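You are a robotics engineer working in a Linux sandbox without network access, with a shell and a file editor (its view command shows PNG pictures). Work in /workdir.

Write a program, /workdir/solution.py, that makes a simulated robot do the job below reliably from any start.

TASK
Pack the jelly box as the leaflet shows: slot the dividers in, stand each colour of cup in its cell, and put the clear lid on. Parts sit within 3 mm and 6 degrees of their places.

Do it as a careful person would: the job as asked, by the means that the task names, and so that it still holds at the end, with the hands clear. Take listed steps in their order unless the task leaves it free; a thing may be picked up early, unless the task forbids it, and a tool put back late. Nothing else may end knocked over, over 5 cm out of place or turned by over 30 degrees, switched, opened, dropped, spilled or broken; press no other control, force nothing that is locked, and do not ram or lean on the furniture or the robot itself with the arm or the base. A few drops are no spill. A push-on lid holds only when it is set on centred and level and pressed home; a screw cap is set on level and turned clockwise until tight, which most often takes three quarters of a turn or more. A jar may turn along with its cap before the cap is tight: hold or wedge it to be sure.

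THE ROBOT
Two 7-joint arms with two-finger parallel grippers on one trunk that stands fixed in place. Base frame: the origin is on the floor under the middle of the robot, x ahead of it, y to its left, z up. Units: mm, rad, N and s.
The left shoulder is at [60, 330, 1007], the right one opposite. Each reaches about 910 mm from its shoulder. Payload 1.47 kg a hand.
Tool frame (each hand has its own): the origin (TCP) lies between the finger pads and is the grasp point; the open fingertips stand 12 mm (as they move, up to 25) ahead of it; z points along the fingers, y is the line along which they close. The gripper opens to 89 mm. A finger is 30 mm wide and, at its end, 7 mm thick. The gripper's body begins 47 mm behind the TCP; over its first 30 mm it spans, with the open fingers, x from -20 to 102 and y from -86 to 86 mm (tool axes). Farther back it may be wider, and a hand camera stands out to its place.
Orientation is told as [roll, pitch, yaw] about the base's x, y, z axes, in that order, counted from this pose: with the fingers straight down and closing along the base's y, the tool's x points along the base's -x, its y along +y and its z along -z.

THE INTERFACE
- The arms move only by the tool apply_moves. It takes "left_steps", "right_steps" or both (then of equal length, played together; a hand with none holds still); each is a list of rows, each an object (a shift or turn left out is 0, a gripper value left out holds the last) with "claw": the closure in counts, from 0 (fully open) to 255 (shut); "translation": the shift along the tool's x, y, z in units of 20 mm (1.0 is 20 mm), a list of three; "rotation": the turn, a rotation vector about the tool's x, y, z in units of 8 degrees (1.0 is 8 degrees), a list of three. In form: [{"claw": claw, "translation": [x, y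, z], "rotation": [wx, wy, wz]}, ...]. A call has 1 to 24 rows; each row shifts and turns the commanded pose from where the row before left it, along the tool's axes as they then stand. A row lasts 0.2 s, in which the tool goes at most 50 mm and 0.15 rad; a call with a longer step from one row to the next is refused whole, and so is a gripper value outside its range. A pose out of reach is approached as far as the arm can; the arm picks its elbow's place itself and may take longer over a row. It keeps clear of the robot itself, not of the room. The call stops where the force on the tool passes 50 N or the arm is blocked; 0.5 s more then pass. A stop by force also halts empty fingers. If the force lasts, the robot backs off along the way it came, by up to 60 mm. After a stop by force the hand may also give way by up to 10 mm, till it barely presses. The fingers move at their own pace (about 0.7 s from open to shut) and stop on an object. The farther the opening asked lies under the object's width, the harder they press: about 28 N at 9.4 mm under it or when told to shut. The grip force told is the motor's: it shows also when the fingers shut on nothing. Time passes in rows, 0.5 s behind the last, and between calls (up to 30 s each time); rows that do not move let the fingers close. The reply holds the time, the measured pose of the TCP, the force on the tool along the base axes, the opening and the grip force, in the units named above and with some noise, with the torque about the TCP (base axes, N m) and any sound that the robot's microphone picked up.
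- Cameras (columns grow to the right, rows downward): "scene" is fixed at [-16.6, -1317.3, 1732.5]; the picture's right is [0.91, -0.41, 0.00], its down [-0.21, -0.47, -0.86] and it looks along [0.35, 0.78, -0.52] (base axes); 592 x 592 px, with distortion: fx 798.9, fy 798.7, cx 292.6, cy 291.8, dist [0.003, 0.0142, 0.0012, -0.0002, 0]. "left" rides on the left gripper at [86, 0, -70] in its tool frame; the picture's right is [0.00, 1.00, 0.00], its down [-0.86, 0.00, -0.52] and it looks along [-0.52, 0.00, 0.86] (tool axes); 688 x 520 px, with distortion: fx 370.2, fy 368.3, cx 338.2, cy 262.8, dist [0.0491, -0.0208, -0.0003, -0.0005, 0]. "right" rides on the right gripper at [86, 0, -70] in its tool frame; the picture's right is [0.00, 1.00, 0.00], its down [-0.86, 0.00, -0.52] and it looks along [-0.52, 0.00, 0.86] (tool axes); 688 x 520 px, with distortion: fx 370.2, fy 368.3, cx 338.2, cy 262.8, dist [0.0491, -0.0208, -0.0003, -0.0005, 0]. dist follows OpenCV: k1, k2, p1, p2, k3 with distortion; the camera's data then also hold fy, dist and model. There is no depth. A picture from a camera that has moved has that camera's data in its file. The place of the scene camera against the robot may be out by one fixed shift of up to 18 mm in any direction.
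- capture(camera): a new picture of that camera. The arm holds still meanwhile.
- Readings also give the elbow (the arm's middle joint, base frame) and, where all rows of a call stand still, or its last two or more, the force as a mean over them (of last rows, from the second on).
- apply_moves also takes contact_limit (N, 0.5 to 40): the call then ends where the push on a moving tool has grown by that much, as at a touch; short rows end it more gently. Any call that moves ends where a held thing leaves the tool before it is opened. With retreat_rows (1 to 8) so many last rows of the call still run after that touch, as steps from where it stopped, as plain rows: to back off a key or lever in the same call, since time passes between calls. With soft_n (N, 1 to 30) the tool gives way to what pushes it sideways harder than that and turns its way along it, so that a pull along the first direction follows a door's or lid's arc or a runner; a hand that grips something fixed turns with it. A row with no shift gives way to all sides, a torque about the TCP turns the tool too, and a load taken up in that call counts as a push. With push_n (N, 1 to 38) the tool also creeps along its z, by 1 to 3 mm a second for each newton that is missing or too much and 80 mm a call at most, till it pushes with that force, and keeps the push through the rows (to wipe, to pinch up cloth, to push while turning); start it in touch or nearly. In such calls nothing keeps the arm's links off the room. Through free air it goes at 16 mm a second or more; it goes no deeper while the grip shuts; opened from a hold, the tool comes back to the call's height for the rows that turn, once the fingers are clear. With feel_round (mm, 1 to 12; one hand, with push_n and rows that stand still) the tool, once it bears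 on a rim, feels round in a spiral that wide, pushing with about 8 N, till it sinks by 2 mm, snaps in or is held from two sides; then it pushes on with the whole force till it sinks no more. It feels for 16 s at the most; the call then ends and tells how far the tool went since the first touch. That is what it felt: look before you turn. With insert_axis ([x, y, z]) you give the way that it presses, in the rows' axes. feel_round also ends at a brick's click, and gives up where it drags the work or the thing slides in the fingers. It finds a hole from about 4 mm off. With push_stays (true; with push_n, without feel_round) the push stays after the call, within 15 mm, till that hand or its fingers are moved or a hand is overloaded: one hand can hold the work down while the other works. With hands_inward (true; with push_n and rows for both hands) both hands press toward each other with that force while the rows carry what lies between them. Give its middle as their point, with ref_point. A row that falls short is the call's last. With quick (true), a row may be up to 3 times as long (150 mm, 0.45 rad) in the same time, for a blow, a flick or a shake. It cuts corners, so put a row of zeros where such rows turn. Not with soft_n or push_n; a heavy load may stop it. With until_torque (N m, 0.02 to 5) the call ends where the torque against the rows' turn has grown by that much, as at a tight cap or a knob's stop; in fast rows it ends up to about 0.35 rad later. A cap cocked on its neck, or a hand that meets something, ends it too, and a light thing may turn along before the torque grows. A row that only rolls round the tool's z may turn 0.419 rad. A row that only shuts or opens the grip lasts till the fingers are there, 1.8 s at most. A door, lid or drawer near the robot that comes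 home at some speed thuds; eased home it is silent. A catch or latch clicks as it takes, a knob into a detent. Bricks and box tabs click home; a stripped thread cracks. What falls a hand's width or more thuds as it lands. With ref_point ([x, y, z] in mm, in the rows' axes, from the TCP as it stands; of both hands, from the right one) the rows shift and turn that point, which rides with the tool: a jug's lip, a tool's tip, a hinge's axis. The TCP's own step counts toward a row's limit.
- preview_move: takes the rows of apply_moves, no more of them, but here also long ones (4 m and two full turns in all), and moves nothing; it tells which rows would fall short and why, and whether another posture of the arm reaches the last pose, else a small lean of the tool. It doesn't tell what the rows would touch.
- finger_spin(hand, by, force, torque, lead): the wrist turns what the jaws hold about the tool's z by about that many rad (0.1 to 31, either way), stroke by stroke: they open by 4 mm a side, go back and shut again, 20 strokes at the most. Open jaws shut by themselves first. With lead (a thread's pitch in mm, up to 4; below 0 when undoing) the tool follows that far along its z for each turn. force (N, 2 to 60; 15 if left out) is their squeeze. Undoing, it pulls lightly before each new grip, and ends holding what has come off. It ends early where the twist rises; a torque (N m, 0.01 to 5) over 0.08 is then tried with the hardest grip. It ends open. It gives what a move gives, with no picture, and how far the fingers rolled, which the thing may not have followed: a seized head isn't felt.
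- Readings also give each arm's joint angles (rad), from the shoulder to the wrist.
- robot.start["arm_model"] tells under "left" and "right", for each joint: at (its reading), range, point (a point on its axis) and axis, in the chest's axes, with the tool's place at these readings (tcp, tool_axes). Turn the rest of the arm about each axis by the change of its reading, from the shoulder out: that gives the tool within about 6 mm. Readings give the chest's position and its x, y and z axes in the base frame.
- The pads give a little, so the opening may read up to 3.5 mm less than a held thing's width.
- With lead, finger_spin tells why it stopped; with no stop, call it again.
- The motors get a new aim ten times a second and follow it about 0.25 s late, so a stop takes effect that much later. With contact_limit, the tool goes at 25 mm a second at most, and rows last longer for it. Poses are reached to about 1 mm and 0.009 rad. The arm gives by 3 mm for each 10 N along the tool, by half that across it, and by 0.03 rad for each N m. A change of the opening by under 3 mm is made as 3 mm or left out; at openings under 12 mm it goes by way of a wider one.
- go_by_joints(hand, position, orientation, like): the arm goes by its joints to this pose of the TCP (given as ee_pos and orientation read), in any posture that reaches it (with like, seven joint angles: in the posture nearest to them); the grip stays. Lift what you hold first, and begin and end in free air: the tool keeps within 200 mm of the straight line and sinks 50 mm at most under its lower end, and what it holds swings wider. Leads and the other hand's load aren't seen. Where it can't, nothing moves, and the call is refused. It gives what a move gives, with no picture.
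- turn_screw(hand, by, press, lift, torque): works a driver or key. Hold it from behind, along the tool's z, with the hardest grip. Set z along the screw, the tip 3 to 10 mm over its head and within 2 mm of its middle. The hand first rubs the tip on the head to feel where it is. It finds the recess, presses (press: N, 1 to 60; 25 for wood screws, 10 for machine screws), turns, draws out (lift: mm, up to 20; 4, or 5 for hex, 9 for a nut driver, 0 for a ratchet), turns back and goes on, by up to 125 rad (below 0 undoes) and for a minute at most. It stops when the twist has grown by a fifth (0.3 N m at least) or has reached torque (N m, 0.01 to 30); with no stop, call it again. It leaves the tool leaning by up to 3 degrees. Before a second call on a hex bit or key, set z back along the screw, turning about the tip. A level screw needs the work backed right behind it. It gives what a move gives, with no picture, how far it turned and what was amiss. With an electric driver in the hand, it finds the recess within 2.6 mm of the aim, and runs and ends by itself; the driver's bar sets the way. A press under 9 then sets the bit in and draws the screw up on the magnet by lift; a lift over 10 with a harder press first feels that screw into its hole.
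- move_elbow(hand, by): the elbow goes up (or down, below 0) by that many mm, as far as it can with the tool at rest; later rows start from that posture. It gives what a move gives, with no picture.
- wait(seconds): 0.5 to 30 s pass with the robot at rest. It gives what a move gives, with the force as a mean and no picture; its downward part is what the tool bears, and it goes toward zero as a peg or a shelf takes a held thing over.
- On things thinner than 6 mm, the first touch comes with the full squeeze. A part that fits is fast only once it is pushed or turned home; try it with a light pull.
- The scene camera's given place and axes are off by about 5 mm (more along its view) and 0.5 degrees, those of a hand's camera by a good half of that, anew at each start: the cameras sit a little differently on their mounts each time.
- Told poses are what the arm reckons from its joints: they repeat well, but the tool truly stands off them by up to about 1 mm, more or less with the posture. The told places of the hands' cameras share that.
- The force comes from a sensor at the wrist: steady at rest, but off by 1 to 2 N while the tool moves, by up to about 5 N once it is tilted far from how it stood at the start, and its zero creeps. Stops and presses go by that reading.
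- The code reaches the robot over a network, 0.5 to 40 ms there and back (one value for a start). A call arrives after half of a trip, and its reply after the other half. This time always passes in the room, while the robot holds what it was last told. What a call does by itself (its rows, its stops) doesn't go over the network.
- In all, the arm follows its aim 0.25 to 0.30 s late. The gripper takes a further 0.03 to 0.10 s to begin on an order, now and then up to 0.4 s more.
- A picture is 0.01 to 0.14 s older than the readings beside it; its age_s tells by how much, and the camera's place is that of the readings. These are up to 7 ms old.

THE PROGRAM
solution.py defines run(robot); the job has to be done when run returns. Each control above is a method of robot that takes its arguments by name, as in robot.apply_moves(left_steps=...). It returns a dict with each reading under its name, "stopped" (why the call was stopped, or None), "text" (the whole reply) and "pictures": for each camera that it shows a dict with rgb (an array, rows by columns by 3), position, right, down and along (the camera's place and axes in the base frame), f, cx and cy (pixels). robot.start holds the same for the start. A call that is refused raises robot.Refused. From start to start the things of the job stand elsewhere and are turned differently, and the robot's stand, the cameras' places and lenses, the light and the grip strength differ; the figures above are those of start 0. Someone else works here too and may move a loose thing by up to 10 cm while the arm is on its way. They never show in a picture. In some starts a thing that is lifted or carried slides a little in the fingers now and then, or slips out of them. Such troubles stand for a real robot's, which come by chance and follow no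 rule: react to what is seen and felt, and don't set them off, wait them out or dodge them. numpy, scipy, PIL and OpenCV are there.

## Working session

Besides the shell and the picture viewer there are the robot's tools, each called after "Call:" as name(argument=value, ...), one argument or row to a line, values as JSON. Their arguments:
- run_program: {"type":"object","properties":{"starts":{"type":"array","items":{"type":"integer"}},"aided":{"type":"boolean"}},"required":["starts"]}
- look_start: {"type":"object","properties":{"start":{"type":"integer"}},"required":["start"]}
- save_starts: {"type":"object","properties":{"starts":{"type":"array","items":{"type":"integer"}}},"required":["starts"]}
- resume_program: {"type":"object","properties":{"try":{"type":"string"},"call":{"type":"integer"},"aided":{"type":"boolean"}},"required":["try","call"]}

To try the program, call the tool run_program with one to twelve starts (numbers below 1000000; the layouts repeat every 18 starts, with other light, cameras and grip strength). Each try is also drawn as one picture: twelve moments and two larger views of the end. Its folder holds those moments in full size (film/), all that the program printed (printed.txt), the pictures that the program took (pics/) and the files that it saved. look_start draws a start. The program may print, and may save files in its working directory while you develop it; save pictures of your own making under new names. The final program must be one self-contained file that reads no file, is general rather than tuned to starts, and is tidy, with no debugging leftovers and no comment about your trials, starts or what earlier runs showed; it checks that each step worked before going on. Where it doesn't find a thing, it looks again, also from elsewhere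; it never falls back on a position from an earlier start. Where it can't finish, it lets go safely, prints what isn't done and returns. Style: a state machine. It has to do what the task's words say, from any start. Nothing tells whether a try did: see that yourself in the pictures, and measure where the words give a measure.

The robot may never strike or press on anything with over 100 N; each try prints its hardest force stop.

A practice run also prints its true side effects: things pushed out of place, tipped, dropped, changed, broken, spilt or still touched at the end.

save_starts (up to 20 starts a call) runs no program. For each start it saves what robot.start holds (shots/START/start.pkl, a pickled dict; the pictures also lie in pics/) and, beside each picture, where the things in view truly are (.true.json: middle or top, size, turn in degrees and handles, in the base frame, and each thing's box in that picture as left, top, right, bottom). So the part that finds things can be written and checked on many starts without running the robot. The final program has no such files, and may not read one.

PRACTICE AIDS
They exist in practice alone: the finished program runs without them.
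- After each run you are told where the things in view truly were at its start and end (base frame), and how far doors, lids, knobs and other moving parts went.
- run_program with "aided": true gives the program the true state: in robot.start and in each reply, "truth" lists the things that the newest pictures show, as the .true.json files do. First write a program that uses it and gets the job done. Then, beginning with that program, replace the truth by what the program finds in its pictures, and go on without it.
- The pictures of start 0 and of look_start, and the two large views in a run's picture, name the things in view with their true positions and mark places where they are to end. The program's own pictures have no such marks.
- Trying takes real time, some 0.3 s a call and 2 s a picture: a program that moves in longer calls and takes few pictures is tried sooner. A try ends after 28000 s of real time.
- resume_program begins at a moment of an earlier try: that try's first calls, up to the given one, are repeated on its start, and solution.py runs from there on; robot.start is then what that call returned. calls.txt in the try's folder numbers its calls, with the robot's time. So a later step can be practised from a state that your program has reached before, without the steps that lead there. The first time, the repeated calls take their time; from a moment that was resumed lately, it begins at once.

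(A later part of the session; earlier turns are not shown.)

Call:
run_program(
  starts=[108,109,110,111,112,113],
)

```text
start 108: the program ran to its end; ended at 949 s after 723 calls; force stops 0; side effects: none; picture: runs/018_start108/film.png
truly, at the start (base frame, mm): blue gift box base middle [628.0, 16.0, 784.0], turned -90.0 degrees; long divider middle [501.0, -238.0, 789.0], turned -90.0 degrees; short divider middle [537.0, -178.0, 789.0], turned -90.0 degrees; short divider middle [536.0, -298.0, 789.0], turned -90.0 degrees; short divider middle [573.0, -238.0, 789.0], turned -90.0 degrees; red jelly cup middle [507.0, 169.0, 792.0], turned 91.0 degrees; orange jelly cup middle [533.0, 72.0, 792.0], turned -79.0 degrees; green jelly cup middle [689.0, 328.0, 792.0], turned -157.0 degrees; purple jelly cup middle [475.0, 99.0, 792.0], turned 167.0 degrees; red jelly cup middle [480.0, 286.0, 792.0], turned 165.0 degrees; orange jelly cup middle [689.0, 257.0, 792.0], turned -146.0 degrees; green jelly cup middle [505.0, 11.0, 792.0], turned 88.0 degrees; purple jelly cup middle [495.0, -72.0, 792.0], turned 140.0 degrees; clear lid middle [680.0, -239.0, 808.0], turned -90.0 degrees; divider holder middle [537.0, -238.0, 777.0], turned -90.0 degrees; brown work board middle [608.0, 17.0, 764.0], turned -90.0 degrees
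truly, at the end (base frame, mm): blue gift box base middle [628.0, 17.0, 784.0], turned -90.0 degrees; long divider middle [628.0, 17.0, 788.0], turned -90.0 degrees; short divider middle [628.0, 67.0, 788.0], turned 0.0 degrees; short divider middle [628.0, 17.0, 788.0], turned 0.0 degrees; short divider middle [628.0, -33.0, 788.0], turned 0.0 degrees; red jelly cup middle [603.0, 93.0, 796.0], turned 1.0 degrees; orange jelly cup middle [604.0, 42.0, 796.0], turned -169.0 degrees; green jelly cup middle [654.0, 42.0, 796.0], turned -172.0 degrees; purple jelly cup middle [603.0, -59.0, 796.0], turned 167.0 degrees; red jelly cup middle [653.0, -59.0, 796.0], turned 180.0 degrees; orange jelly cup middle [653.0, -8.0, 796.0], turned -147.0 degrees; green jelly cup middle [602.0, -7.0, 796.0], turned 28.0 degrees; purple jelly cup middle [654.0, 93.0, 796.0], turned 95.0 degrees; clear lid middle [628.0, 17.0, 812.0], turned -90.0 degrees
The box is packed and the lid is on.

start 109: the program ran to its end; ended at 966 s after 721 calls; force stops 0; side effects: none; picture: runs/018_start109/film.png
truly, at the start (base frame, mm): blue gift box base middle [509.0, 1.0, 784.0], turned -167.0 degrees; long divider middle [443.0, -233.0, 789.0], turned -90.0 degrees; short divider middle [479.0, -173.0, 789.0], turned -90.0 degrees; short divider middle [479.0, -293.0, 789.0], turned -90.0 degrees; short divider middle [515.0, -233.0, 789.0], turned -90.0 degrees; red jelly cup middle [406.0, 172.0, 792.0], turned 65.0 degrees; orange jelly cup middle [506.0, 127.0, 792.0], turned -104.0 degrees; green jelly cup middle [544.0, 187.0, 792.0], turned 96.0 degrees; purple jelly cup middle [416.0, 269.0, 792.0], turned -138.0 degrees; red jelly cup middle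 [660.0, 197.0, 792.0], turned -62.0 degrees; orange jelly cup middle [635.0, 275.0, 792.0], turned 79.0 degrees; green jelly cup middle [477.0, 228.0, 792.0], turned -96.0 degrees; purple jelly cup middle [451.0, 394.0, 792.0], turned -82.0 degrees; clear lid middle [622.0, -233.0, 808.0], turned -90.0 degrees; divider holder middle [479.0, -233.0, 777.0], turned -90.0 degrees; brown work board middle [549.0, 22.0, 764.0], turned -90.0 degrees
truly, at the end (base frame, mm): blue gift box base middle [511.0, 2.0, 784.0], turned -167.0 degrees; long divider middle [511.0, 2.0, 788.0], turned 13.0 degrees; short divider middle [560.0, 13.0, 788.0], turned -77.0 degrees; short divider middle [462.0, -9.0, 788.0], turned -77.0 degrees; short divider middle [512.0, 2.0, 788.0], turned -77.0 degrees; red jelly cup middle [444.0, -41.0, 796.0], turned 64.0 degrees; orange jelly cup middle [530.0, 32.0, 796.0], turned 164.0 degrees; green jelly cup middle [481.0, 20.0, 796.0], turned 4.0 degrees; purple jelly cup middle [590.0, -6.0, 796.0], turned 175.0 degrees; red jelly cup middle [579.0, 43.0, 796.0], turned -125.0 degrees; orange jelly cup middle [493.0, -29.0, 796.0], turned 31.0 degrees; green jelly cup middle [543.0, -17.0, 796.0], turned -143.0 degrees; purple jelly cup middle [432.0, 10.0, 796.0], turned -53.0 degrees; clear lid middle [510.0, 2.0, 812.0], turned 13.0 degrees
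The box is packed and the lid is on.

start 110: the program ran to its end; ended at 1129 s after 844 calls; force stops 0; side effects: none; picture: runs/018_start110/film.png
truly, at the start (base frame, mm): blue gift box base middle [608.0, 123.0, 784.0], turned 3.0 degrees; long divider middle [499.0, -95.0, 789.0], turned -90.0 degrees; short divider middle [535.0, -35.0, 789.0], turned -90.0 degrees; short divider middle [535.0, -155.0, 789.0], turned -90.0 degrees; short divider middle [571.0, -95.0, 789.0], turned -90.0 degrees; red jelly cup middle [419.0, 474.0, 777.0], turned 59.0 degrees; orange jelly cup middle [426.0, 195.0, 777.0], turned 60.0 degrees; green jelly cup middle [471.0, 303.0, 792.0], turned 96.0 degrees; purple jelly cup middle [679.0, 477.0, 792.0], turned 21.0 degrees; red jelly cup middle [727.0, 360.0, 792.0], turned 29.0 degrees; orange jelly cup middle [672.0, 553.0, 783.0], turned 23.0 degrees; green jelly cup middle [524.0, 493.0, 792.0], turned 86.0 degrees; purple jelly cup middle [461.0, 376.0, 792.0], turned 103.0 degrees; clear lid middle [678.0, -95.0, 808.0], turned -90.0 degrees; divider holder middle [535.0, -95.0, 777.0], turned -90.0 degrees; brown work board middle [605.0, 160.0, 764.0], turned -90.0 degrees
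truly, at the end (base frame, mm): blue gift box base middle [609.0, 123.0, 784.0], turned 3.0 degrees; long divider middle [610.0, 122.0, 788.0], turned 3.0 degrees; short divider middle [559.0, 120.0, 788.0], turned -87.0 degrees; short divider middle [610.0, 123.0, 788.0], turned -87.0 degrees; short divider middle [660.0, 125.0, 788.0], turned -87.0 degrees; red jelly cup middle [535.0, 93.0, 796.0], turned -122.0 degrees; orange jelly cup middle [585.0, 95.0, 796.0], turned 60.0 degrees; green jelly cup middle [582.0, 146.0, 796.0], turned 40.0 degrees; purple jelly cup middle [687.0, 102.0, 796.0], turned 159.0 degrees; red jelly cup middle [683.0, 151.0, 796.0], turned 2.0 degrees; orange jelly cup middle [634.0, 149.0, 796.0], turned -48.0 degrees; green jelly cup middle [636.0, 98.0, 796.0], turned 89.0 degrees; purple jelly cup middle [533.0, 144.0, 796.0], turned 15.0 degrees; clear lid middle [609.0, 122.0, 812.0], turned 3.0 degrees
The box is packed and the lid is on.

start 111: the program ran to its end; ended at 1158 s after 876 calls; force stops 0; side effects: none; picture: runs/018_start111/film.png
truly, at the start (base frame, mm): blue gift box base middle [439.0, 53.0, 784.0], turned -36.0 degrees; long divider middle [399.0, -195.0, 789.0], turned -90.0 degrees; short divider middle [435.0, -135.0, 789.0], turned -90.0 degrees; short divider middle [435.0, -255.0, 789.0], turned -90.0 degrees; short divider middle [471.0, -195.0, 789.0], turned -90.0 degrees; red jelly cup middle [625.0, 397.0, 792.0], turned -143.0 degrees; orange jelly cup middle [510.0, 364.0, 792.0], turned 34.0 degrees; green jelly cup middle [319.0, 214.0, 777.0], turned -87.0 degrees; purple jelly cup middle [446.0, 258.0, 792.0], turned -44.0 degrees; red jelly cup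 middle [376.0, 366.0, 792.0], turned 14.0 degrees; orange jelly cup middle [608.0, 243.0, 792.0], turned -22.0 degrees; green jelly cup middle [379.0, 274.0, 792.0], turned -79.0 degrees; purple jelly cup middle [612.0, 312.0, 792.0], turned 32.0 degrees; clear lid middle [578.0, -195.0, 808.0], turned -90.0 degrees; gift with a red bow middle [760.0, 357.0, 859.0], turned -89.0 degrees; divider holder middle [435.0, -195.0, 777.0], turned -90.0 degrees
truly, at the end (base frame, mm): blue gift box base middle [440.0, 55.0, 784.0], turned -36.0 degrees; long divider middle [441.0, 55.0, 788.0], turned -36.0 degrees; short divider middle [441.0, 54.0, 788.0], turned 54.0 degrees; short divider middle [481.0, 25.0, 788.0], turned -126.0 degrees; short divider middle [400.0, 84.0, 788.0], turned 54.0 degrees; red jelly cup middle [517.0, 30.0, 796.0], turned -139.0 degrees; orange jelly cup middle [475.0, 60.0, 796.0], turned -32.0 degrees; green jelly cup middle [434.0, 90.0, 796.0], turned -81.0 degrees; purple jelly cup middle [487.0, -10.0, 796.0], turned -65.0 degrees; red jelly cup middle [366.0, 79.0, 796.0], turned -51.0 degrees; orange jelly cup middle [406.0, 49.0, 796.0], turned -88.0 degrees; green jelly cup middle [446.0, 19.0, 796.0], turned 20.0 degrees; purple jelly cup middle [394.0, 118.0, 796.0], turned -79.0 degrees; clear lid middle [440.0, 54.0, 812.0], turned -36.0 degrees
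setback: the orange cup has slipped out of the fingers
The box is packed and the lid is on.

start 112: the program ran to its end; ended at 1234 s after 896 calls; force stops 0; side effects: none; picture: runs/018_start112/film.png
truly, at the start (base frame, mm): blue gift box base middle [676.0, 61.0, 784.0], turned -168.0 degrees; long divider middle [543.0, -184.0, 789.0], turned -89.0 degrees; short divider middle [578.0, -123.0, 789.0], turned -89.0 degrees; short divider middle [580.0, -243.0, 789.0], turned -89.0 degrees; short divider middle [615.0, -182.0, 789.0], turned -89.0 degrees; red jelly cup middle [631.0, 483.0, 777.0], turned 1.0 degrees; orange jelly cup middle [635.0, 314.0, 792.0], turned 158.0 degrees; green jelly cup middle [558.0, 489.0, 777.0], turned -84.0 degrees; purple jelly cup middle [508.0, 391.0, 792.0], turned -94.0 degrees; red jelly cup middle [515.0, 101.0, 792.0], turned 35.0 degrees; orange jelly cup middle [767.0, 401.0, 792.0], turned -17.0 degrees; green jelly cup middle [502.0, 175.0, 792.0], turned 81.0 degrees; purple jelly cup middle [725.0, 272.0, 792.0], turned 107.0 degrees; clear lid middle [722.0, -181.0, 808.0], turned -89.0 degrees; divider holder middle [579.0, -183.0, 777.0], turned -89.0 degrees; brown work board middle [645.0, 73.0, 764.0], turned -89.0 degrees
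truly, at the end (base frame, mm): blue gift box base middle [685.0, 124.0, 784.0], turned -170.0 degrees; long divider middle [685.0, 124.0, 788.0], turned -170.0 degrees; short divider middle [735.0, 133.0, 788.0], turned -80.0 degrees; short divider middle [685.0, 124.0, 788.0], turned -80.0 degrees; short divider middle [636.0, 115.0, 788.0], turned -80.0 degrees; red jelly cup middle [616.0, 86.0, 796.0], turned 44.0 degrees; orange jelly cup middle [706.0, 153.0, 796.0], turned 93.0 degrees; green jelly cup middle [715.0, 104.0, 796.0], turned -35.0 degrees; purple jelly cup middle [607.0, 137.0, 796.0], turned -85.0 degrees; red jelly cup middle [754.0, 162.0, 796.0], turned 75.0 degrees; orange jelly cup middle [665.0, 95.0, 796.0], turned -22.0 degrees; green jelly cup middle [655.0, 144.0, 796.0], turned 1.0 degrees; purple jelly cup middle [763.0, 112.0, 796.0], turned 147.0 degrees; clear lid middle [684.0, 123.0, 812.0], turned -170.0 degrees
setback: the box's floor is not where it seemed to be
The box is packed and the lid is on.

start 113: the program ran to its end; ended at 1316 s after 1001 calls; force stops 0; side effects: none; picture: runs/018_start113/film.png
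truly, at the start (base frame, mm): blue gift box base middle [675.0, 10.0, 784.0], turned -90.0 degrees; long divider middle [549.0, -245.0, 789.0], turned -90.0 degrees; short divider middle [585.0, -185.0, 789.0], turned -90.0 degrees; short divider middle [585.0, -305.0, 789.0], turned -90.0 degrees; short divider middle [621.0, -245.0, 789.0], turned -90.0 degrees; red jelly cup middle [709.0, 290.0, 792.0], turned -156.0 degrees; orange jelly cup middle [549.0, 421.0, 777.0], turned -6.0 degrees; green jelly cup middle [702.0, 372.0, 792.0], turned -98.0 degrees; purple jelly cup middle [567.0, 99.0, 792.0], turned -55.0 degrees; red jelly cup middle [782.0, 344.0, 792.0], turned -54.0 degrees; orange jelly cup middle [530.0, 321.0, 792.0], turned 108.0 degrees; green jelly cup middle [626.0, 365.0, 792.0], turned 69.0 degrees; purple jelly cup middle [561.0, 230.0, 792.0], turned -70.0 degrees; clear lid middle [728.0, -245.0, 808.0], turned -90.0 degrees; divider holder middle [585.0, -245.0, 777.0], turned -90.0 degrees; brown work board middle [655.0, 10.0, 764.0], turned -90.0 degrees
truly, at the end (base frame, mm): blue gift box base middle [677.0, 9.0, 784.0], turned -90.0 degrees; long divider middle [677.0, 9.0, 788.0], turned -90.0 degrees; short divider middle [677.0, 59.0, 788.0], turned 0.0 degrees; short divider middle [677.0, 8.0, 788.0], turned 0.0 degrees; short divider middle [677.0, -42.0, 788.0], turned 0.0 degrees; red jelly cup middle [650.0, 84.0, 796.0], turned -111.0 degrees; orange jelly cup middle [549.0, 421.0, 777.0], turned -6.0 degrees; green jelly cup middle [702.0, 34.0, 796.0], turned -98.0 degrees; purple jelly cup middle [652.0, -66.0, 796.0], turned -145.0 degrees; red jelly cup middle [703.0, -66.0, 796.0], turned -84.0 degrees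; orange jelly cup middle [652.0, 35.0, 796.0], turned 18.0 degrees; green jelly cup middle [652.0, -15.0, 796.0], turned -6.0 degrees; purple jelly cup middle [703.0, 85.0, 796.0], turned -115.0 degrees; clear lid middle [728.0, -245.0, 808.0], turned -90.0 degrees
setback: the short divider has slipped out of the fingers
setback: not found: orange cup
setback: not found: orange cup
setback: not found: orange cup
setback: not found: orange cup
Not done: orange cup, lid
```

```bash
cd /workdir && ls runs/018_start113 runs/018_start113/pics | head -60 && cat runs/018_start113/printed.txt && ls runs/018_start113/pics | wc -l
```

```text
runs/018_start113:
calls.txt
film
film.png
pics
printed.txt
solution.py

runs/018_start113/pics:
000_left.json
000_left.png
000_right.json
000_right.png
000_scene.json
000_scene.png
009_right.json
009_right.png
013_right.json
013_right.png
016_right.json
016_right.png
019_right.json
019_right.png
024_right.json
024_right.png
027_right.json
027_right.png
031_right.json
031_right.png
034_right.json
034_right.png
037_right.json
037_right.png
041_right.json
041_right.png
046_right.json
046_right.png
049_right.json
049_right.png
058_left.json
058_left.png
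061_left.json
061_left.png
066_left.json
066_left.png
069_left.json
069_left.png
072_left.json
072_left.png
076_left.json
076_left.png
082_left.json
082_left.png
086_left.json
086_left.png
089_left.json
089_left.png
092_left.json
092_left.png
096_left.json
setback: the short divider has slipped out of the fingers
setback: not found: orange cup
setback: not found: orange cup
setback: not found: orange cup
setback: not found: orange cup
Not done: orange cup, lid
426
```

View /workdir/runs/018_start113/film.png

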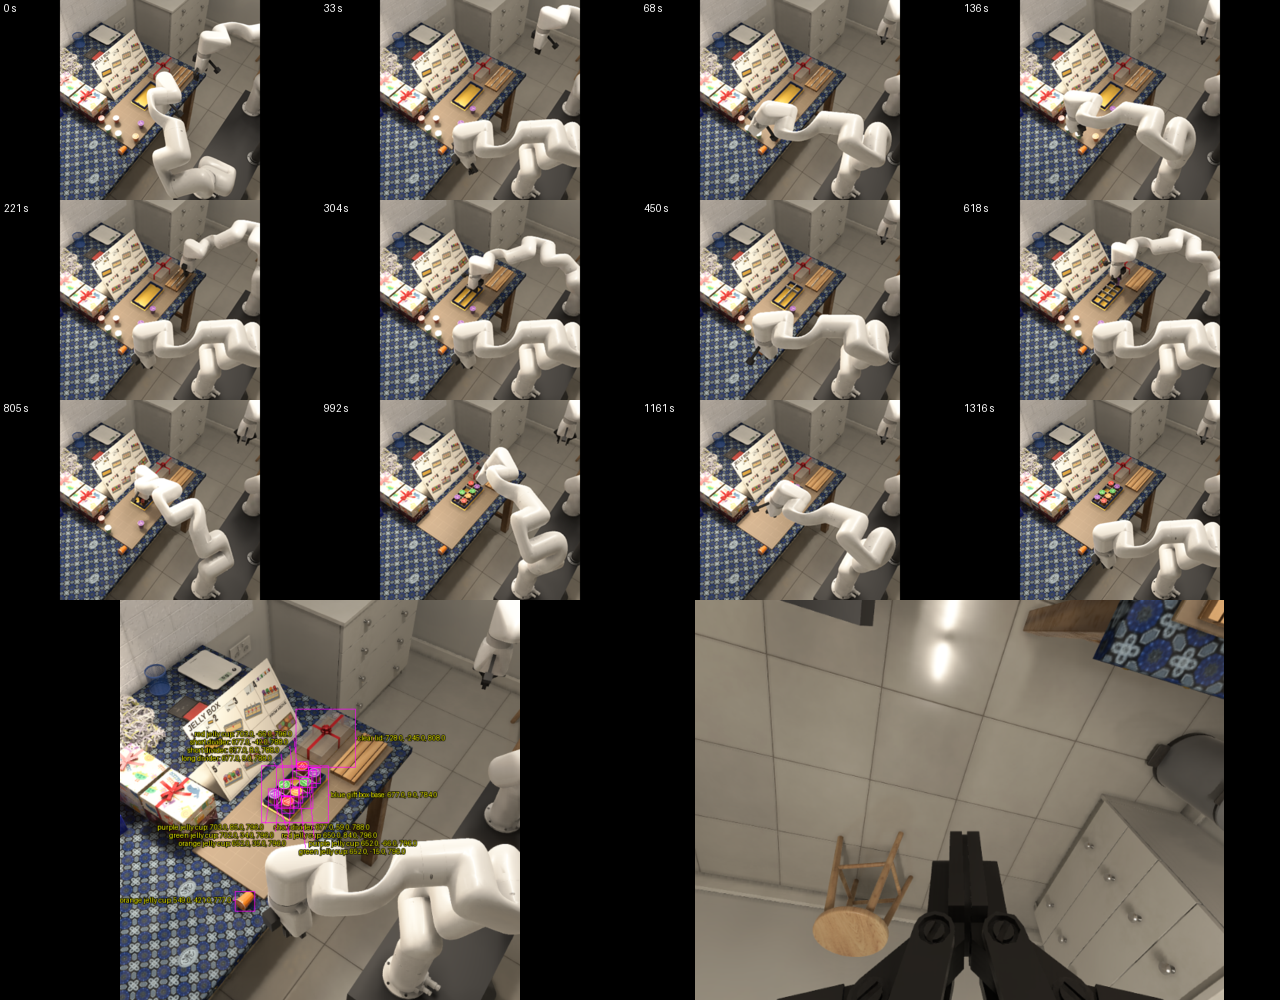

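```bash
cd /workdir && sed -n 520,1130p solution.py
```

```text
def block_distance(blocks, points):
    nearest = np.full(points.shape[:-1], np.inf)
    for middle, half in blocks:
        outside = np.abs(carry(inverse(middle), points)) - half
        nearest = np.minimum(nearest, np.linalg.norm(np.maximum(outside, 0), axis=-1) + np.minimum(outside.max(-1), 0))
    return nearest


def post_distance(points, radius, low, high):
    """Distance from a round post on the z axis."""
    outside = np.stack([np.hypot(points[..., 0], points[..., 1]) - radius,
                        np.maximum(low - points[..., 2], points[..., 2] - high)], -1)
    return np.linalg.norm(np.maximum(outside, 0), axis=-1) + np.minimum(outside.max(-1), 0)


def block_skin(blocks, spacing):
    """Points on the faces of blocks."""
    points = []
    for middle, half in blocks:
        steps = [np.linspace(-1, 1, int(np.ceil(2 * size / spacing)) + 1) for size in half]
        grid = np.stack(np.meshgrid(*steps), -1).reshape(-1, 3)
        points.append(carry(middle, grid[np.abs(grid).max(1) == 1] * half))
    return np.vstack(points)


def straight(start, end, outward, count):
    """Outline points along a line."""
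    start, end = np.array(start, float), np.array(end, float)
    way = (end - start) / np.linalg.norm(end - start)
    return np.linspace(start, end, count), np.tile(way, (count, 1)), np.tile(np.array(outward, float), (count, 1))


def joined(parts):
    return [np.vstack(part) for part in zip(*parts)]


class Grip:
    """A way to hold a thing: `point` (own frame) lies `depth` behind the fingertips and `aside` along the tool's x.

    The thing is `width` wide there. The fingers come `wide` open, are asked for `tight` and let go to `loose`."""

    def __init__(self, cost, point, yaw, lean, depth, aside, width, wide, tight, loose):
        self.cost, self.width, self.wide, self.tight, self.loose = cost, width, wide, tight, loose
        self.pose = frame(point, pointing(yaw, np.radians(lean))) @ frame((-aside, 0, depth - tip_reach(width)))


ON_FACE = frame(UP * 15, turn([-np.pi / 2, 0, 0]))


class Pinch(Grip):
    """The fingertips take a divider that lies flat by its long edges. They first go on down till they touch the ground."""

    clearance = 2.0

    def __init__(self, cost, along, yaw, lean):
        super().__init__(cost, (along, 0, 1.5), yaw, lean, depth_for(3 - self.clearance, lean), 0, 30, 37, 25, 39)
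        self.pose = ON_FACE @ self.pose


class Press(Grip):
    """The shut fingertips stand just over the face of a divider that lies flat, ready to drag it."""

    def __init__(self, yaw, lean):
        super().__init__(2 * abs(lean), (0, 0, 1.5), np.radians(yaw), lean, depth_for(-3, lean), 0, 0, 0, 0, 0)
        self.pose = ON_FACE @ self.pose


def depth_for(drop, lean, aside=0.0):
    """The depth of a leaning grip whose lowest corner lies `drop` under the point held."""
    return (drop - (15 - abs(aside)) * abs(np.sin(np.radians(lean)))) / np.cos(np.radians(lean))


class Thing:
    """A thing on the table. Its pose is that of the middle of its foot, with x along its length.

    legs: it is lowered in legs, each down to a height over its seat (mm) and with a limit to the force (N).
    mouth, aside: how far over and beside its goal it is held to be looked at.
    dodge: where it catches on something, how far it is shifted toward that spot.
    overhang: how far it may stand out over the board's edge."""

    name, blocks, span, height = "", (), 130.0, 0.0
    mouth, aside, dodge, overhang = 37.0, 0.0, -1.0, 0.0
    legs = ((37, 3), (32, 3), (28, 3), (20, 3), (5, 8), (-9, 5))

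    def __init__(self, pose):
        self.pose, self.moved = pose, False

    def distance(self, points):
        return block_distance(placed(self.pose, self.blocks), points)

    def near(self, points, within):
        """A quick test that no point within that distance fails."""
        return np.abs(points[..., :2] - self.pose[:2, 3]).max(-1) < self.span + within

    def covers(self):
        """The blocks by which it hides other things."""
        return placed(self.pose, self.blocks)

    def spins(self, pose):
        """The turns about its own z in which it is the same."""
        return 0.0, np.pi

    def other_grips(self):
        """Those that serve only to move it about outside the box."""
        return []

    def skin(self):
        return block_skin(self.blocks, 12.0)

    def middle(self):
        return carry(self.pose, UP * self.height / 2)

    def tilt(self):
        return np.arccos(np.clip(self.pose[2, 2], -1, 1))


class Board(Thing):
    name, span, height, half = "board", 405.0, 9.0, np.array([375.0, 145.0])
    blocks = [block((-375, 375), (-145, 145), (0, 9))]

    def outlines(self, eye):
        return [(lambda colours: -blueness(colours), block_outline(self.blocks, eye, 12.0))]

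    def top(self):
        return self.pose[2, 3] + self.height

    def inset(self, points):
        """How far inside the board's edge points lie."""
        return (self.half - np.abs(carry(inverse(self.pose), points)[..., :2])).min(-1)


class Holder(Thing):
    """The block in whose grooves the dividers stand."""

    name, height = "holder", 17.0
    blocks = [block((-114, 114), (-52, 52), (0, 15.5))]

    def holds(self, points):
        return np.all(np.abs(carry(inverse(self.pose), points)[..., :2]) < (112, 50), axis=-1)


class Box(Thing):
    """rings: those of the cups in it, which show through the lid better than the walls do."""

    name, height, rings = "box", 28.0, ()
    walls = ([block((-104.6, 104.6), (side * 49.9, side * 53.5), (3.5, 28)) for side in (-1, 1)]
             + [block((side * 101.2, side * 104.6), (-53.5, 53.5), (3.5, 28)) for side in (-1, 1)])
    blocks = walls + [block((-111, 111), (-60, 60), (0, FLOOR))] + [
        block((side * 94, side * 102), (-6, 6), (0, 30)) for side in (-1, 1)]

    def outlines(self, eye):
        points, tangents, outward = block_outline(self.walls, eye)
        off_ribs = np.abs(points[:, 1]) > 12
        walls = [(blueness, (points[off_ribs], tangents[off_ribs], outward[off_ribs]))]
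        return walls + [outline for ring in self.rings for outline in ring.outlines(eye)]

    def holds(self, points):
        return np.all(np.abs(carry(inverse(self.pose), points)[..., :2]) < (104, 53), axis=-1)

    def refit(self, pictures, hiding):
        return fit_outline(pictures, self, self.pose, (4, 4, 0, 0, 0, 2), (10, 6, 4, 3), hiding)

    @staticmethod
    def places():
        """What goes where, in the leaflet's order: (name, pose in the box)."""
        places = [("long divider", flat(0, 0, FLOOR))]
        places += [("short divider", flat(k * PITCH, 0, FLOOR, np.pi / 2)) for k in (0, -1, 1)]
        for side, row in zip((1, -1), LEAFLET_ROWS):
            places += [(colour + " cup", flat((k - 1.5) * PITCH, side * PITCH / 2, FLOOR)) for k, colour in enumerate(row)]
        return places + [("lid", flat(0, 0, FLOOR))]


class Divider(Thing):
    height, mouth, aside = 30.0, 48.0, 15.0
    legs = tuple((height, 3) for height in (46, 37, 32, 28, 24, 20, 16)) + ((5, 8), (-9, 5))
    LENGTHS = {"long divider": 201.0, "short divider": 99.0}
    OVERTURN = frame(UP * 30, np.diag([1.0, -1.0, -1.0]))

    def __init__(self, pose, name):
        super().__init__(pose)
        self.name, self.end, self.long = name, self.LENGTHS[name] / 2, name == "long divider"
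        self.blocks = [block((-self.end, self.end), (-1.5, 1.5), (0, 30))]

    def fallen(self):
        return self.tilt() > 0.55

    def grips(self):
        """By the top edge, with the end on the camera's side in view."""
        return [Grip(abs(lean) + cost, (self.end - inset, 0, 30), np.pi, lean, depth_for(14, lean), 0, 3, 22, 0, 13)
                for lean in range(-40, 41, 10) for inset, cost in ((74, 0), (25, 25))]

    def other_grips(self):
        """With the very fingertips, where something lies close beside it."""
        return [Grip(60 + abs(lean), UP * 30, np.pi, lean, depth_for(8, lean), 0, 3, 14, 0, 13) for lean in (0, 10, -10)]

    def pinches(self):
        """They leave room for the other hand's grip."""
        spots = ((25, 0), (0, 8), (85, 10)) if self.long else ((30, 0),)
        return [Pinch(cost + 2 * abs(lean), side * along, yaw, lean)
                for along, cost in spots for side in (-1, 1) for yaw in (0, np.pi) for lean in (0, 8, -8, 16, -16)]

    @staticmethod
    def presses():
        return [Press(yaw, lean) for yaw in (0, 90, 180, 270) for lean in (0, 10, -10)]

    def find_top(self, pictures):
        """The notches tell which edge of a fallen divider is its top."""
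        xs, zs = ((-PITCH, 0, PITCH), (19, 23, 27)) if self.long else ((0,), (3, 7, 11))
        spots = [[[(x + shift + beside, 0, z) for x in xs for z in zs] for shift in range(-3, 4)] for beside in (-6, 0, 6)]

        def notched(pose):
            colours = [picture.colours(picture.project(carry(pose, spots))) for picture in pictures]
            left, middle, right = np.log(np.concatenate(colours, 2) + 12)
            return np.linalg.norm([middle - left, middle - right], axis=-1).min(0).mean(1).max()

        self.pose = max(self.pose, self.pose @ self.OVERTURN, key=notched)

    def fit_fallen(self, pictures, pose, reaches, hiding):
        """A slant across so narrow a face shows only roughly, so a slight one counts as none."""
        fit = fit_outline(pictures, self, pose, (3, 3, 3, 8, 2, 2), reaches, hiding)
        slant = wrap(np.arctan2(fit.pose[2, 2], fit.pose[2, 1]), np.pi)
        if abs(slant) < 0.26:
            level = fit.pose @ frame(UP * 15, turn([slant, 0, 0])) @ frame(-UP * 15)
            fit = fit_outline(pictures, self, level, (2, 2, 2, 0, 1, 1), (4, 3), hiding)
        return fit

    def refit(self, pictures, hiding):
        """If it doesn't fit where it was, it may have caught on something and stand higher or tipped."""
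        if self.fallen():
            pose, _ = best_shift(pictures, self, self.pose, grid(6, 2.0, (-4, 0, 4)), 3.0, hiding)
            return self.fit_fallen(pictures, pose, (8, 6, 4, 3), hiding)
        fits = [fit_outline(pictures, self, self.pose, (4, 3, 3, 0, 2, 2), (10, 6, 4, 3), hiding)]
        if np.any(fits[0].hits < 0.6 * fits[0].seen):
            tipped = [self.pose @ frame(axes=turn([0, tip, 0])) for tip in np.linspace(-16, 16, 17) / self.end]
            found = [best_shift(pictures, self, pose, grid(0, 1, np.arange(0, 33, 1.5)), 2.5, hiding) for pose in tipped]
            fits.append(fit_outline(pictures, self, max(found, key=lambda pair: pair[1])[0], (4, 3, 2, 0, 1, 2), (6, 4, 3), hiding))
        return max(fits, key=lambda fit: fit.share)

    def refit_held(self, picture):
        """Seen edge-on it is a strip. Where the strip stops, and where its top ends, tell its slide and its tip."""
        eye = carry(inverse(self.pose), picture.eye[:3, 3])
        side = np.sign(eye[0])
        along = np.arange(self.end - 25, self.end + 35, 0.1)
        spots = np.stack(np.meshgrid(side * along, np.arange(-4.5, 4.6, 0.25), [30]), -1).reshape(-1, len(along), 3)
        lanes = np.log(picture.colours(picture.project(carry(self.pose, spots))) + 12)
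        left, middle, right = lanes[:-20], ndimage.uniform_filter1d(lanes, 3, axis=0)[10:-10], lanes[20:]
        strips = np.linalg.norm(middle - np.array([left, right, (left + right) / 2]), axis=3).min(0)
        lane = np.average(np.arange(len(strips)), weights=strips[:, 100:280].mean(1) ** 4).round().astype(int)
        strip, middle = strips[max(lane - 2, 0):lane + 3].max(0), middle[lane]
        before = np.roll(ndimage.minimum_filter1d(strip, 11), 9)
        after = np.roll(ndimage.uniform_filter1d(strip, 11), -9)
        edge = np.linalg.norm(np.roll(middle, 2, 0) - np.roll(middle, -2, 0), axis=1)
        mottle = np.linalg.norm(np.roll(middle, 5, 0) - np.roll(middle, 18, 0), axis=1)
        stop = (before - after) / (before + after + 0.15) * (1 + np.minimum(edge / (before + 0.1), 1)) - np.minimum(mottle, 0.6)
        slides, tips = np.reshape(np.meshgrid(np.arange(-12, 12, 0.1), np.radians(np.arange(-12, 12.1, 0.5))), (2, -1))
        pivot = carry(inverse(self.pose), picture.tool[:3, 3])

        def corner(height):
            x, z = side * self.end - pivot[0], height - pivot[2]
            x, z = (pivot[0] + slides + x * np.cos(tips) + z * np.sin(tips), pivot[2] + z * np.cos(tips) - x * np.sin(tips))
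            return side * (eye[0] + (x - eye[0]) * (eye[2] - 30) / (eye[2] - z))

        top, foot = corner(30), corner(0)
        found = np.interp(np.maximum(top, foot), along, stop)
        crease = np.interp(top, along, np.tanh(edge / 0.1)) * (top < foot - 1)
        best = np.argmax(found + 0.25 * crease - 0.3 * (slides / 12) ** 2 - 1.2 * np.abs(tips))
        pose = self.pose @ frame(pivot + [slides[best], 0, 0], turn([0, tips[best], 0])) @ frame(-pivot)
        return Fit(pose, [30], [30 * (found[best] > 0.5)])

    def outlines(self, eye):
        """The bright top edge, with those ends that show against what lies behind; of a fallen one, all that is pale."""
        if self.fallen():
            return [(pallor, block_outline(self.blocks, eye, 3.0))]
        end, parts = self.end, []
        for side in (-1, 1):
            parts.append(straight((3 - end, side * 1.5, 30), (end - 3, side * 1.5, 30), (0, side, 0), int(end / 2)))
            if side * eye[0] < end:
                parts.append(straight((side * end, -0.6, 30), (side * end, 0.6, 30), (side, 0, 0), 6))
        return [(whiteness, joined(parts))]


class Ring:
    """The white ring on a cup's label. A grip squeezes it a little out of round."""

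    inner, outer = 16.7, 18.1

    def __init__(self, middle, squeezed=False):
        self.middle, self.round = middle, ROUND * ([1.01, 0.98, 1] if squeezed else 1)

    def at(self, share):
        """Points round it, from its inner edge (0) to its outer one (1)."""
        return self.middle + self.round * (self.inner + share * (self.outer - self.inner))

    def outlines(self, eye):
        along = np.cross(UP, ROUND)
        return [(whiteness, joined([(self.at(0), along, -ROUND), (self.at(1), along, ROUND)]))]


class Cup(Thing):
    height, foot, rim, label = 46.0, 13.7, 18.5, 20.3
    span, taper = 50.0, (rim - foot) / height
    blocks = [block((-16, 16), (-16, 16), (0, 46))]
    legs = ((20, 3), (5, 3), (-9, 2.5))

    def __init__(self, pose, colour):
        super().__init__(pose)
        self.colour, self.name = colour, colour + " cup"

    def distance(self, points):
        local = carry(inverse(self.pose), points)
        return post_distance(local, self.foot + self.taper * np.clip(local[..., 2], 0, self.height), 0, self.height)

    def spins(self, pose):
        return np.radians(np.arange(0, 360, 15) if pose[2, 2] ** 2 > 0.9 else (0, 15, -15, 180, 195, 165))

    def skin(self):
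        return np.vstack([ROUND[::4] * (self.foot + self.taper * z) + UP * z for z in (0, 23, 46)])

    def grips(self):
        """By the rim from above."""
< truncated lines 322-340 >
...elf.pose, grid(12, 2.0, (-8, -4, 0, 4, 8)), 3.0, hiding)
            pose, _ = best_shift(pictures, self, pose, grid(2.5, 0.8, (-2, 0, 2)), 1.5, hiding)
            return fit_outline(pictures, self, pose, (2, 2, 2, 0, 0, 0), (3, 2), hiding)
        pose, _ = best_shift(pictures, self, self.pose, grid(12, 2.0), 4.0, hiding)
        fit = fit_outline(pictures, self, pose, (4, 4, 4, 12, 4, 0), (12, 8, 5, 3), hiding)
        axis = fit.pose[:3, 2]
        fit.pose[:3, :3] = turn(UP * np.arctan2(axis[1], axis[0])) @ turn([0, np.arccos(axis[2]), 0])
        return fit

    def refit_held(self, picture):
        """Between the pads it can slide in their plane and swing. The label's white ring tells by how much."""
        top = self.pose @ frame(UP * self.height)
        sight = carry(inverse(top), picture.eye[:3, 3]) * [1, 0, 1]
        sight /= np.linalg.norm(sight)
        if sight[2] < 0.3:
            return Fit(self.pose, [0], [0])
        across, along = np.reshape(np.meshgrid(np.arange(-14, 14.1, 0.5), np.arange(-12, 13, 2)), (2, -1, 1))
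        slides, ring, found = across * np.cross([0, 1, 0], sight) + along * sight, Ring(np.zeros(3), True), []
        for swing in np.radians(np.arange(-25, 25.1, 2.5)):
            axes = turn([0, swing, 0])
            inside, on, outside = [whiteness(picture.colours(picture.project(carry(top, ring.at(share) @ axes.T + slides[:, None]))))
                                   for share in (-0.5, 0.5, 1.5)]
            scores = np.tanh((on - np.maximum(inside, outside)) / 0.2).mean(1)
            found.append((scores.max(), top @ frame(slides[scores.argmax()], axes)))
        fit = fit_outline([picture], ring, max(found, key=lambda pair: pair[0])[1], (2, 1, 2, 0, 3, 0), (2, 2))
        # Its distance and its swing show only roughly, and as a rule it slides straight down.
        seen = inverse(top) @ fit.pose
        slide, swing = seen[:3, 3] - np.clip(seen[0, 3] / sight[0], -4, 4) * sight, turn_vector(seen[:3, :3])
        swung = np.linalg.norm(swing) > 0.07 and sight[2] < 0.95
        fit.pose = top @ frame(slide, turn(swing * swung)) @ frame(-UP * self.height)
        return fit

    def body_cue(self, colours):
        return likeness(colours, self.colour)

    def label_cue(self, colours):
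        return 0.5 * likeness(colours, self.colour) + np.log(colours.max(-1) + 12)

    def outlines(self, eye):
        """From above the label and its white ring. The glossy body shows well only from the side."""
        along, top = np.cross(UP, ROUND), UP * self.height
        distance = np.linalg.norm(eye - top)
        steepness, outlines = (eye[2] - self.height) / distance, []
        if steepness > 0.45:
            outlines.append((self.label_cue, (ROUND * self.label + top, along, ROUND)))
            if distance < 260:
                outlines += Ring(top).outlines(eye)
        if steepness < (0.7 if distance < 260 else 0.45):
            outlines.append((self.body_cue, self.silhouette(eye)))
        return outlines

    def fillings(self, pictures):
        """For each colour of cup, how much of it the pictures show on the cup's side or on its label."""
        outward = np.tile(ROUND[::2], (3, 1))
        heights = np.repeat([[8], [18], [28]], len(outward) // 3, axis=0)
        side = outward * (self.foot + self.taper * heights) + UP * heights
        label = outward * heights / 2 + UP * self.height
        shares = []
        for points, normals in ((side, outward), (label, UP)):
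            points, colours = carry(self.pose, points), [np.zeros((8, 3))]
            for picture in pictures:
                sight, pixels = picture.eye[:3, 3] - points, picture.project(points)
                facing = np.sum(sight @ self.pose[:3, :3] * normals, 1) > 0.45 * np.linalg.norm(sight, axis=1)
                colours.append(picture.colours(pixels[facing & picture.shows(pixels)]))
            shares.append([likeness(np.vstack(colours), colour).mean() for colour in COLOURS])
        return dict(zip(COLOURS, np.max(shares, axis=0)))

    def silhouette(self, eye):
        facing = self.foot + self.taper * eye[2]
        side_seen, parts = ROUND @ eye > facing, []
        for radius, z, out in ((self.foot, 0, -1), (self.rim, self.height, 1)):
            edge = ROUND[side_seen != (out * (eye[2] - z) > 0)]
            parts.append((edge * radius + UP * z, np.cross(UP, edge), edge + UP * out))
        if abs(facing) < 0.9 * np.hypot(eye[0], eye[1]):
            for sign in (-1, 1):
                out = turn(UP * (np.arctan2(eye[1], eye[0]) + sign * np.arccos(facing / np.hypot(eye[0], eye[1]))))[:, 0]
                parts.append(straight(out * (self.foot + 0.4) + UP * 4, out * (self.rim - 0.4) + UP * 42, out, 16))
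        points, tangents, outward = joined(parts)
        aside = np.cross(points - eye, tangents)
        return points, tangents, aside * (np.sign(np.sum(aside * outward, 1)) / np.linalg.norm(aside, axis=1))[:, None]

    @classmethod
    def lying(cls, x, y, level, heading):
        """The pose of a cup on its side, with its middle over (x, y) and its top toward the heading."""
        axes = turn(UP * heading) @ turn([0, np.pi / 2 - np.arctan(cls.taper), 0])
        return frame((x, y, level + (cls.foot + cls.rim) / 2), axes) @ frame(-UP * cls.height / 2)


class Lid(Thing):
    name, height, bow, dodge, overhang = "lid", 55.0, 20.0, 1.5, 35.0
    blocks = [block((-108, 108), (-57, 57), (0, 55))]
    ribbons = ([block((-108.5, 108.5), (-5.6, 5.6), (55, 55.4)), block((-5.6, 5.6), (-57.3, 57.3), (55, 55.4))]
               + [block((side * 108.1, side * 108.5), (-5.6, 5.6), (3, 55)) for side in (-1, 1)]
               + [block((-5.6, 5.6), (side * 56.9, side * 57.3), (3, 55)) for side in (-1, 1)])
    knot = [block((-bow, bow), (-bow, bow), (55, 78))]

    def distance(self, points):
        return np.minimum(super().distance(points), post_distance(carry(inverse(self.pose), points), self.bow, 55, 78))

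    def covers(self):
        return placed(self.pose, self.ribbons + self.knot)

    def grips(self):
        """By the bow."""
        return [Grip(abs(lean) + 8 * (yaw % 90 > 0), UP * 66, np.radians(yaw), lean, depth_for(7, lean), 0, 40, 56, 29, 54)
                for lean in range(-30, 31, 10) for yaw in range(0, 180, 15)]

    def refit(self, pictures, hiding):
        return fit_outline(pictures, self, self.pose, (6, 6, 3, 3, 3, 4), (12, 8, 4, 3), hiding)

    def refit_held(self, picture):
        return fit_outline([picture], self, self.pose, (3, 3, 3, 4, 4, 5), (16, 10, 5, 3))

    def cue(self, colours):
        return np.log((colours[..., 0] + 12) / (colours[..., 1] + 12))

    def outlines(self, eye):
        points, tangents, outward = block_outline(self.ribbons, eye)
        free = ~behind(self.knot, eye, points + 3 * outward, True)
        return [(self.cue, (points[free], tangents[free], outward[free]))]


# ---------------------------------------------------------------- finding the things in a set of pictures

WORK_AREA = np.array([[200.0, -700.0], [1000.0, 700.0]])


class TopView:
    """Pictures laid over each other on one level: what lies on that level comes out sharp."""

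    def __init__(self, pictures, level, area=WORK_AREA, step=3.0):
        self.corner, self.step = area[0], step
        xs, ys = [np.arange(low, high, step) for low, high in area.T]
        self.points = np.stack(np.meshgrid(xs, ys, [level], indexing="ij"), -1)[:, :, 0]
        self.layers = []
        for picture in pictures:
            pixels = picture.project(self.points.reshape(-1, 3))
            shown = picture.shows(pixels)
            self.layers.append((shown, picture.colours(pixels[shown])))

    def mean(self, measure, unseen=0.0):
        total, count = np.zeros((2, self.points[..., 0].size), np.float32)
        for shown, colours in self.layers:
            total[shown] += measure(colours)
            count[shown] += 1
        return np.where(count > 0, total / np.maximum(count, 1), unseen).reshape(self.points.shape[:2])

    def like(self, name):
        return self.mean(lambda colours: likeness(colours, name))

    def peaks(self, image, least):
        """Where an image has its peaks, highest first."""
        peaks = (image == ndimage.maximum_filter(image, int(27 / self.step))) & (image > least)
        return self.points[peaks][np.argsort(-image[peaks])]

    def discs(self, radius):
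        """How sharply the colour changes all round a circle about each point, from 0 to 1."""
        image = np.dstack([self.mean(lambda colours: np.log(colours[:, k] + 12)) for k in range(3)])
        changes = []
        for way in ROUND[::3]:
            inner, outer, beyond = [ndimage.shift(image, way * (radius + by) / self.step, order=1) for by in (-2.5, 2.5, 7.5)]
            changes.append(np.linalg.norm(inner - outer, axis=2) - np.linalg.norm(outer - beyond, axis=2))
        return np.tanh(np.array(changes) / 0.2).mean(0)

    def matches(self, image, strokes):
        """Where a pattern fits, best first: (score, x, y, yaw). strokes: (weight, points in the pattern's frame)."""
        half = int(max(np.linalg.norm(points, axis=1).max() for _, points in strokes) / self.step) + 1
        best, yaws = np.full(image.shape, -np.inf), np.zeros(image.shape)
        for yaw in np.linspace(0, np.pi, min(2 * half, 150), endpoint=False):
            kernel = np.zeros((2 * half + 1, 2 * half + 1), np.float32)
            for weight, points in strokes:
                cells = np.round(carry(flat(0, 0, 0, yaw), points)[:, :2] / self.step).astype(int) + half
                np.add.at(kernel, tuple(cells.T), weight / len(points))
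            score = cv2.filter2D(image.astype(np.float32), -1, kernel, borderType=cv2.BORDER_CONSTANT)
            yaws[score > best] = yaw
            best = np.maximum(best, score)
        peaks = best == ndimage.maximum_filter(best, int(30 / self.step))
        found = np.c_[best[peaks], self.points[peaks][:, :2], yaws[peaks]]
        return found[np.argsort(-found[:, 0])]


def dashes(*spans):
    """Points along stretches of the x axis, and their mirror images."""
    xs = np.concatenate([np.arange(low, high + 0.1) for low, high in spans])
    return np.outer(np.r_[xs, -xs], [1, 0, 0])


def loop(x, y):
    """Points round a rectangle with these half sizes."""
    corners = np.array([[x, y, 0], [-x, y, 0], [-x, -y, 0], [x, -y, 0], [x, y, 0]], float)
    return np.vstack([np.linspace(a, b, int(np.linalg.norm(a - b) / 2) + 1) for a, b in zip(corners, corners[1:])])


def find_box(pictures, level, area=WORK_AREA, hiding=()):
    """The box's walls: a dark, cool loop between warm colours. Gives the fit."""
    view = TopView(pictures, level + 22, area)
    walls = view.mean(lambda colours: ramp(blueness(colours), -0.15, 0) * ramp(colours.min(-1), 180, 140), 0.5)
    _, x, y, yaw = view.matches(walls, [(1, loop(103, 52)), (-0.6, loop(123, 72)), (-0.6, loop(83, 32))])[0]
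    box = Box(flat(x, y, level, yaw))
    return fit_outline(pictures, box, box.pose, (10, 10, 0, 0, 0, 4), (14, 8, 5, 3), hiding)


def calibrate(pictures, box, level_slack):
    """Corrects a camera's mount and colour cast from pictures of the box from all sides. Gives the box's pose."""
    camera, around = pictures[0].camera, box.pose[:2, 3] + [[-160], [160]]
    starts = [find_box([picture], box.pose[2, 3], around).pose for picture in pictures]
    starts = [start @ flat(0, 0, 0, np.pi * (start[:3, 0] @ box.pose[:3, 0] < 0)) for start in starts]
    mount = camera.mount
    fit = fit_outline(pictures, box, box.pose, (15, 15, level_slack, 0, 0, 3), (12, 12, 8, 4, 3),
                      mount_slack=(4, 4, 4, 1, 1, 1), starts=starts)
    if fit.share < 0.7 or np.any(fit.hits < 0.4 * fit.seen):
        camera.mount = mount
        raise Setback("the pictures of the box don't agree")
    beside = [picture.project(carry(fit.pose, loop(135, 85))) for picture in pictures]
    colours = np.vstack([picture.colours(pixels[picture.shows(pixels)]) for picture, pixels in zip(pictures, beside)])
    camera.gains = camera.gains * (BOARD_TINT / np.median(colours / colours[:, 1:2].clip(1), axis=0)).astype(np.float32)
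    return fit.pose


def find_board(pictures, level):
    view = TopView(pictures, level)
    _, x, y, yaw = view.matches(view.like("brown"), [(1, loop(*Board.half - 12)), (-1, loop(*Board.half + 12))])[0]
    board = Board(flat(x, y, level - Board.height, yaw))
    return Board(fit_outline(pictures, board, board.pose, (10, 10, 0, 0, 0, 2), (12, 8, 4)).pose)


def find_holder(pictures, board, box):
    """A block of warmer wood than the board."""
    view = TopView(pictures, board.top() + Holder.height)
    warmth = view.mean(lambda colours: np.clip(colours[:, 0] - colours[:, 2], 0, 130))
    warmth[box.holds(view.points) | (board.inset(view.points) < -60)] = 0
    _, x, y, yaw = view.matches(warmth, [(1, loop(108, 46)), (0.5, loop(70, 20)), (-1, loop(116, 54))])[0]
    return Holder(flat(x, y, board.top(), yaw))


def find_lid(pictures, level):
    """The cross of its red ribbons; it stands on the board, or askew on other things."""
    fits = []
    for foot, slack in ((level, (6, 6, 4, 2, 2, 3)), (level + 25, (6, 6, 10, 12, 8, 3))):
        view = TopView(pictures, foot + Lid.height)
        _, x, y, yaw = view.matches(view.like("red"), [(1, loop(104, 2)), (-1, loop(104, 18)),
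                                                       (0.6, loop(2, 53)), (-0.6, loop(18, 53))])[0]
        lid = Lid(flat(x, y, foot, yaw))
        fits.append(fit_outline(pictures, lid, lid.pose, slack, (16, 12, 8, 5, 3) if fits else (8, 5, 3)))
    fit = max(fits, key=lambda fit: fit.share)
    return [Lid(fit.pose)] if fit.share > 0.35 else []


def find_dividers(pictures, room, wanted):
    """Adds the dividers to the room's things, for the wanted places (name, pose): those in the holder, then the others."""
    missing = [name for name, _ in wanted if name in Divider.LENGTHS]
    for divider in dividers_in_holder(pictures, room.holder, list(missing)):
        room.things.append(divider)
        missing.remove(divider.name)
    for name, pose in wanted:
        if name in missing:
            fit = fit_outline(pictures, Divider(pose, name), pose, (1, 1, 1, 0, 0, 1), (3, 2), room.covers(room.box))
            if fit.share > 0.5:
                room.things.append(Divider(fit.pose, name))
                missing.remove(name)
    for name in missing:
        room.things += find_dropped_divider(pictures, room, name)


def dividers_in_holder(pictures, holder, names):
    """Thin white lines, the long one broken by its notches."""
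    foot = holder.pose[2, 3] + 5
    view = TopView(pictures, foot + Divider.height, holder.pose[:2, 3] + [[-150], [150]], 1.5)
    lines = white_lines(view.mean(whiteness)) * holder.holds(view.points)
    patterns = {"long divider": [(1, dashes((5, 46), (55, 99))), (-0.9, dashes((104, 108)))],
                "short divider": [(1, dashes((0, 48))), (-0.6, dashes((53, 60)))]}
    while names:
```

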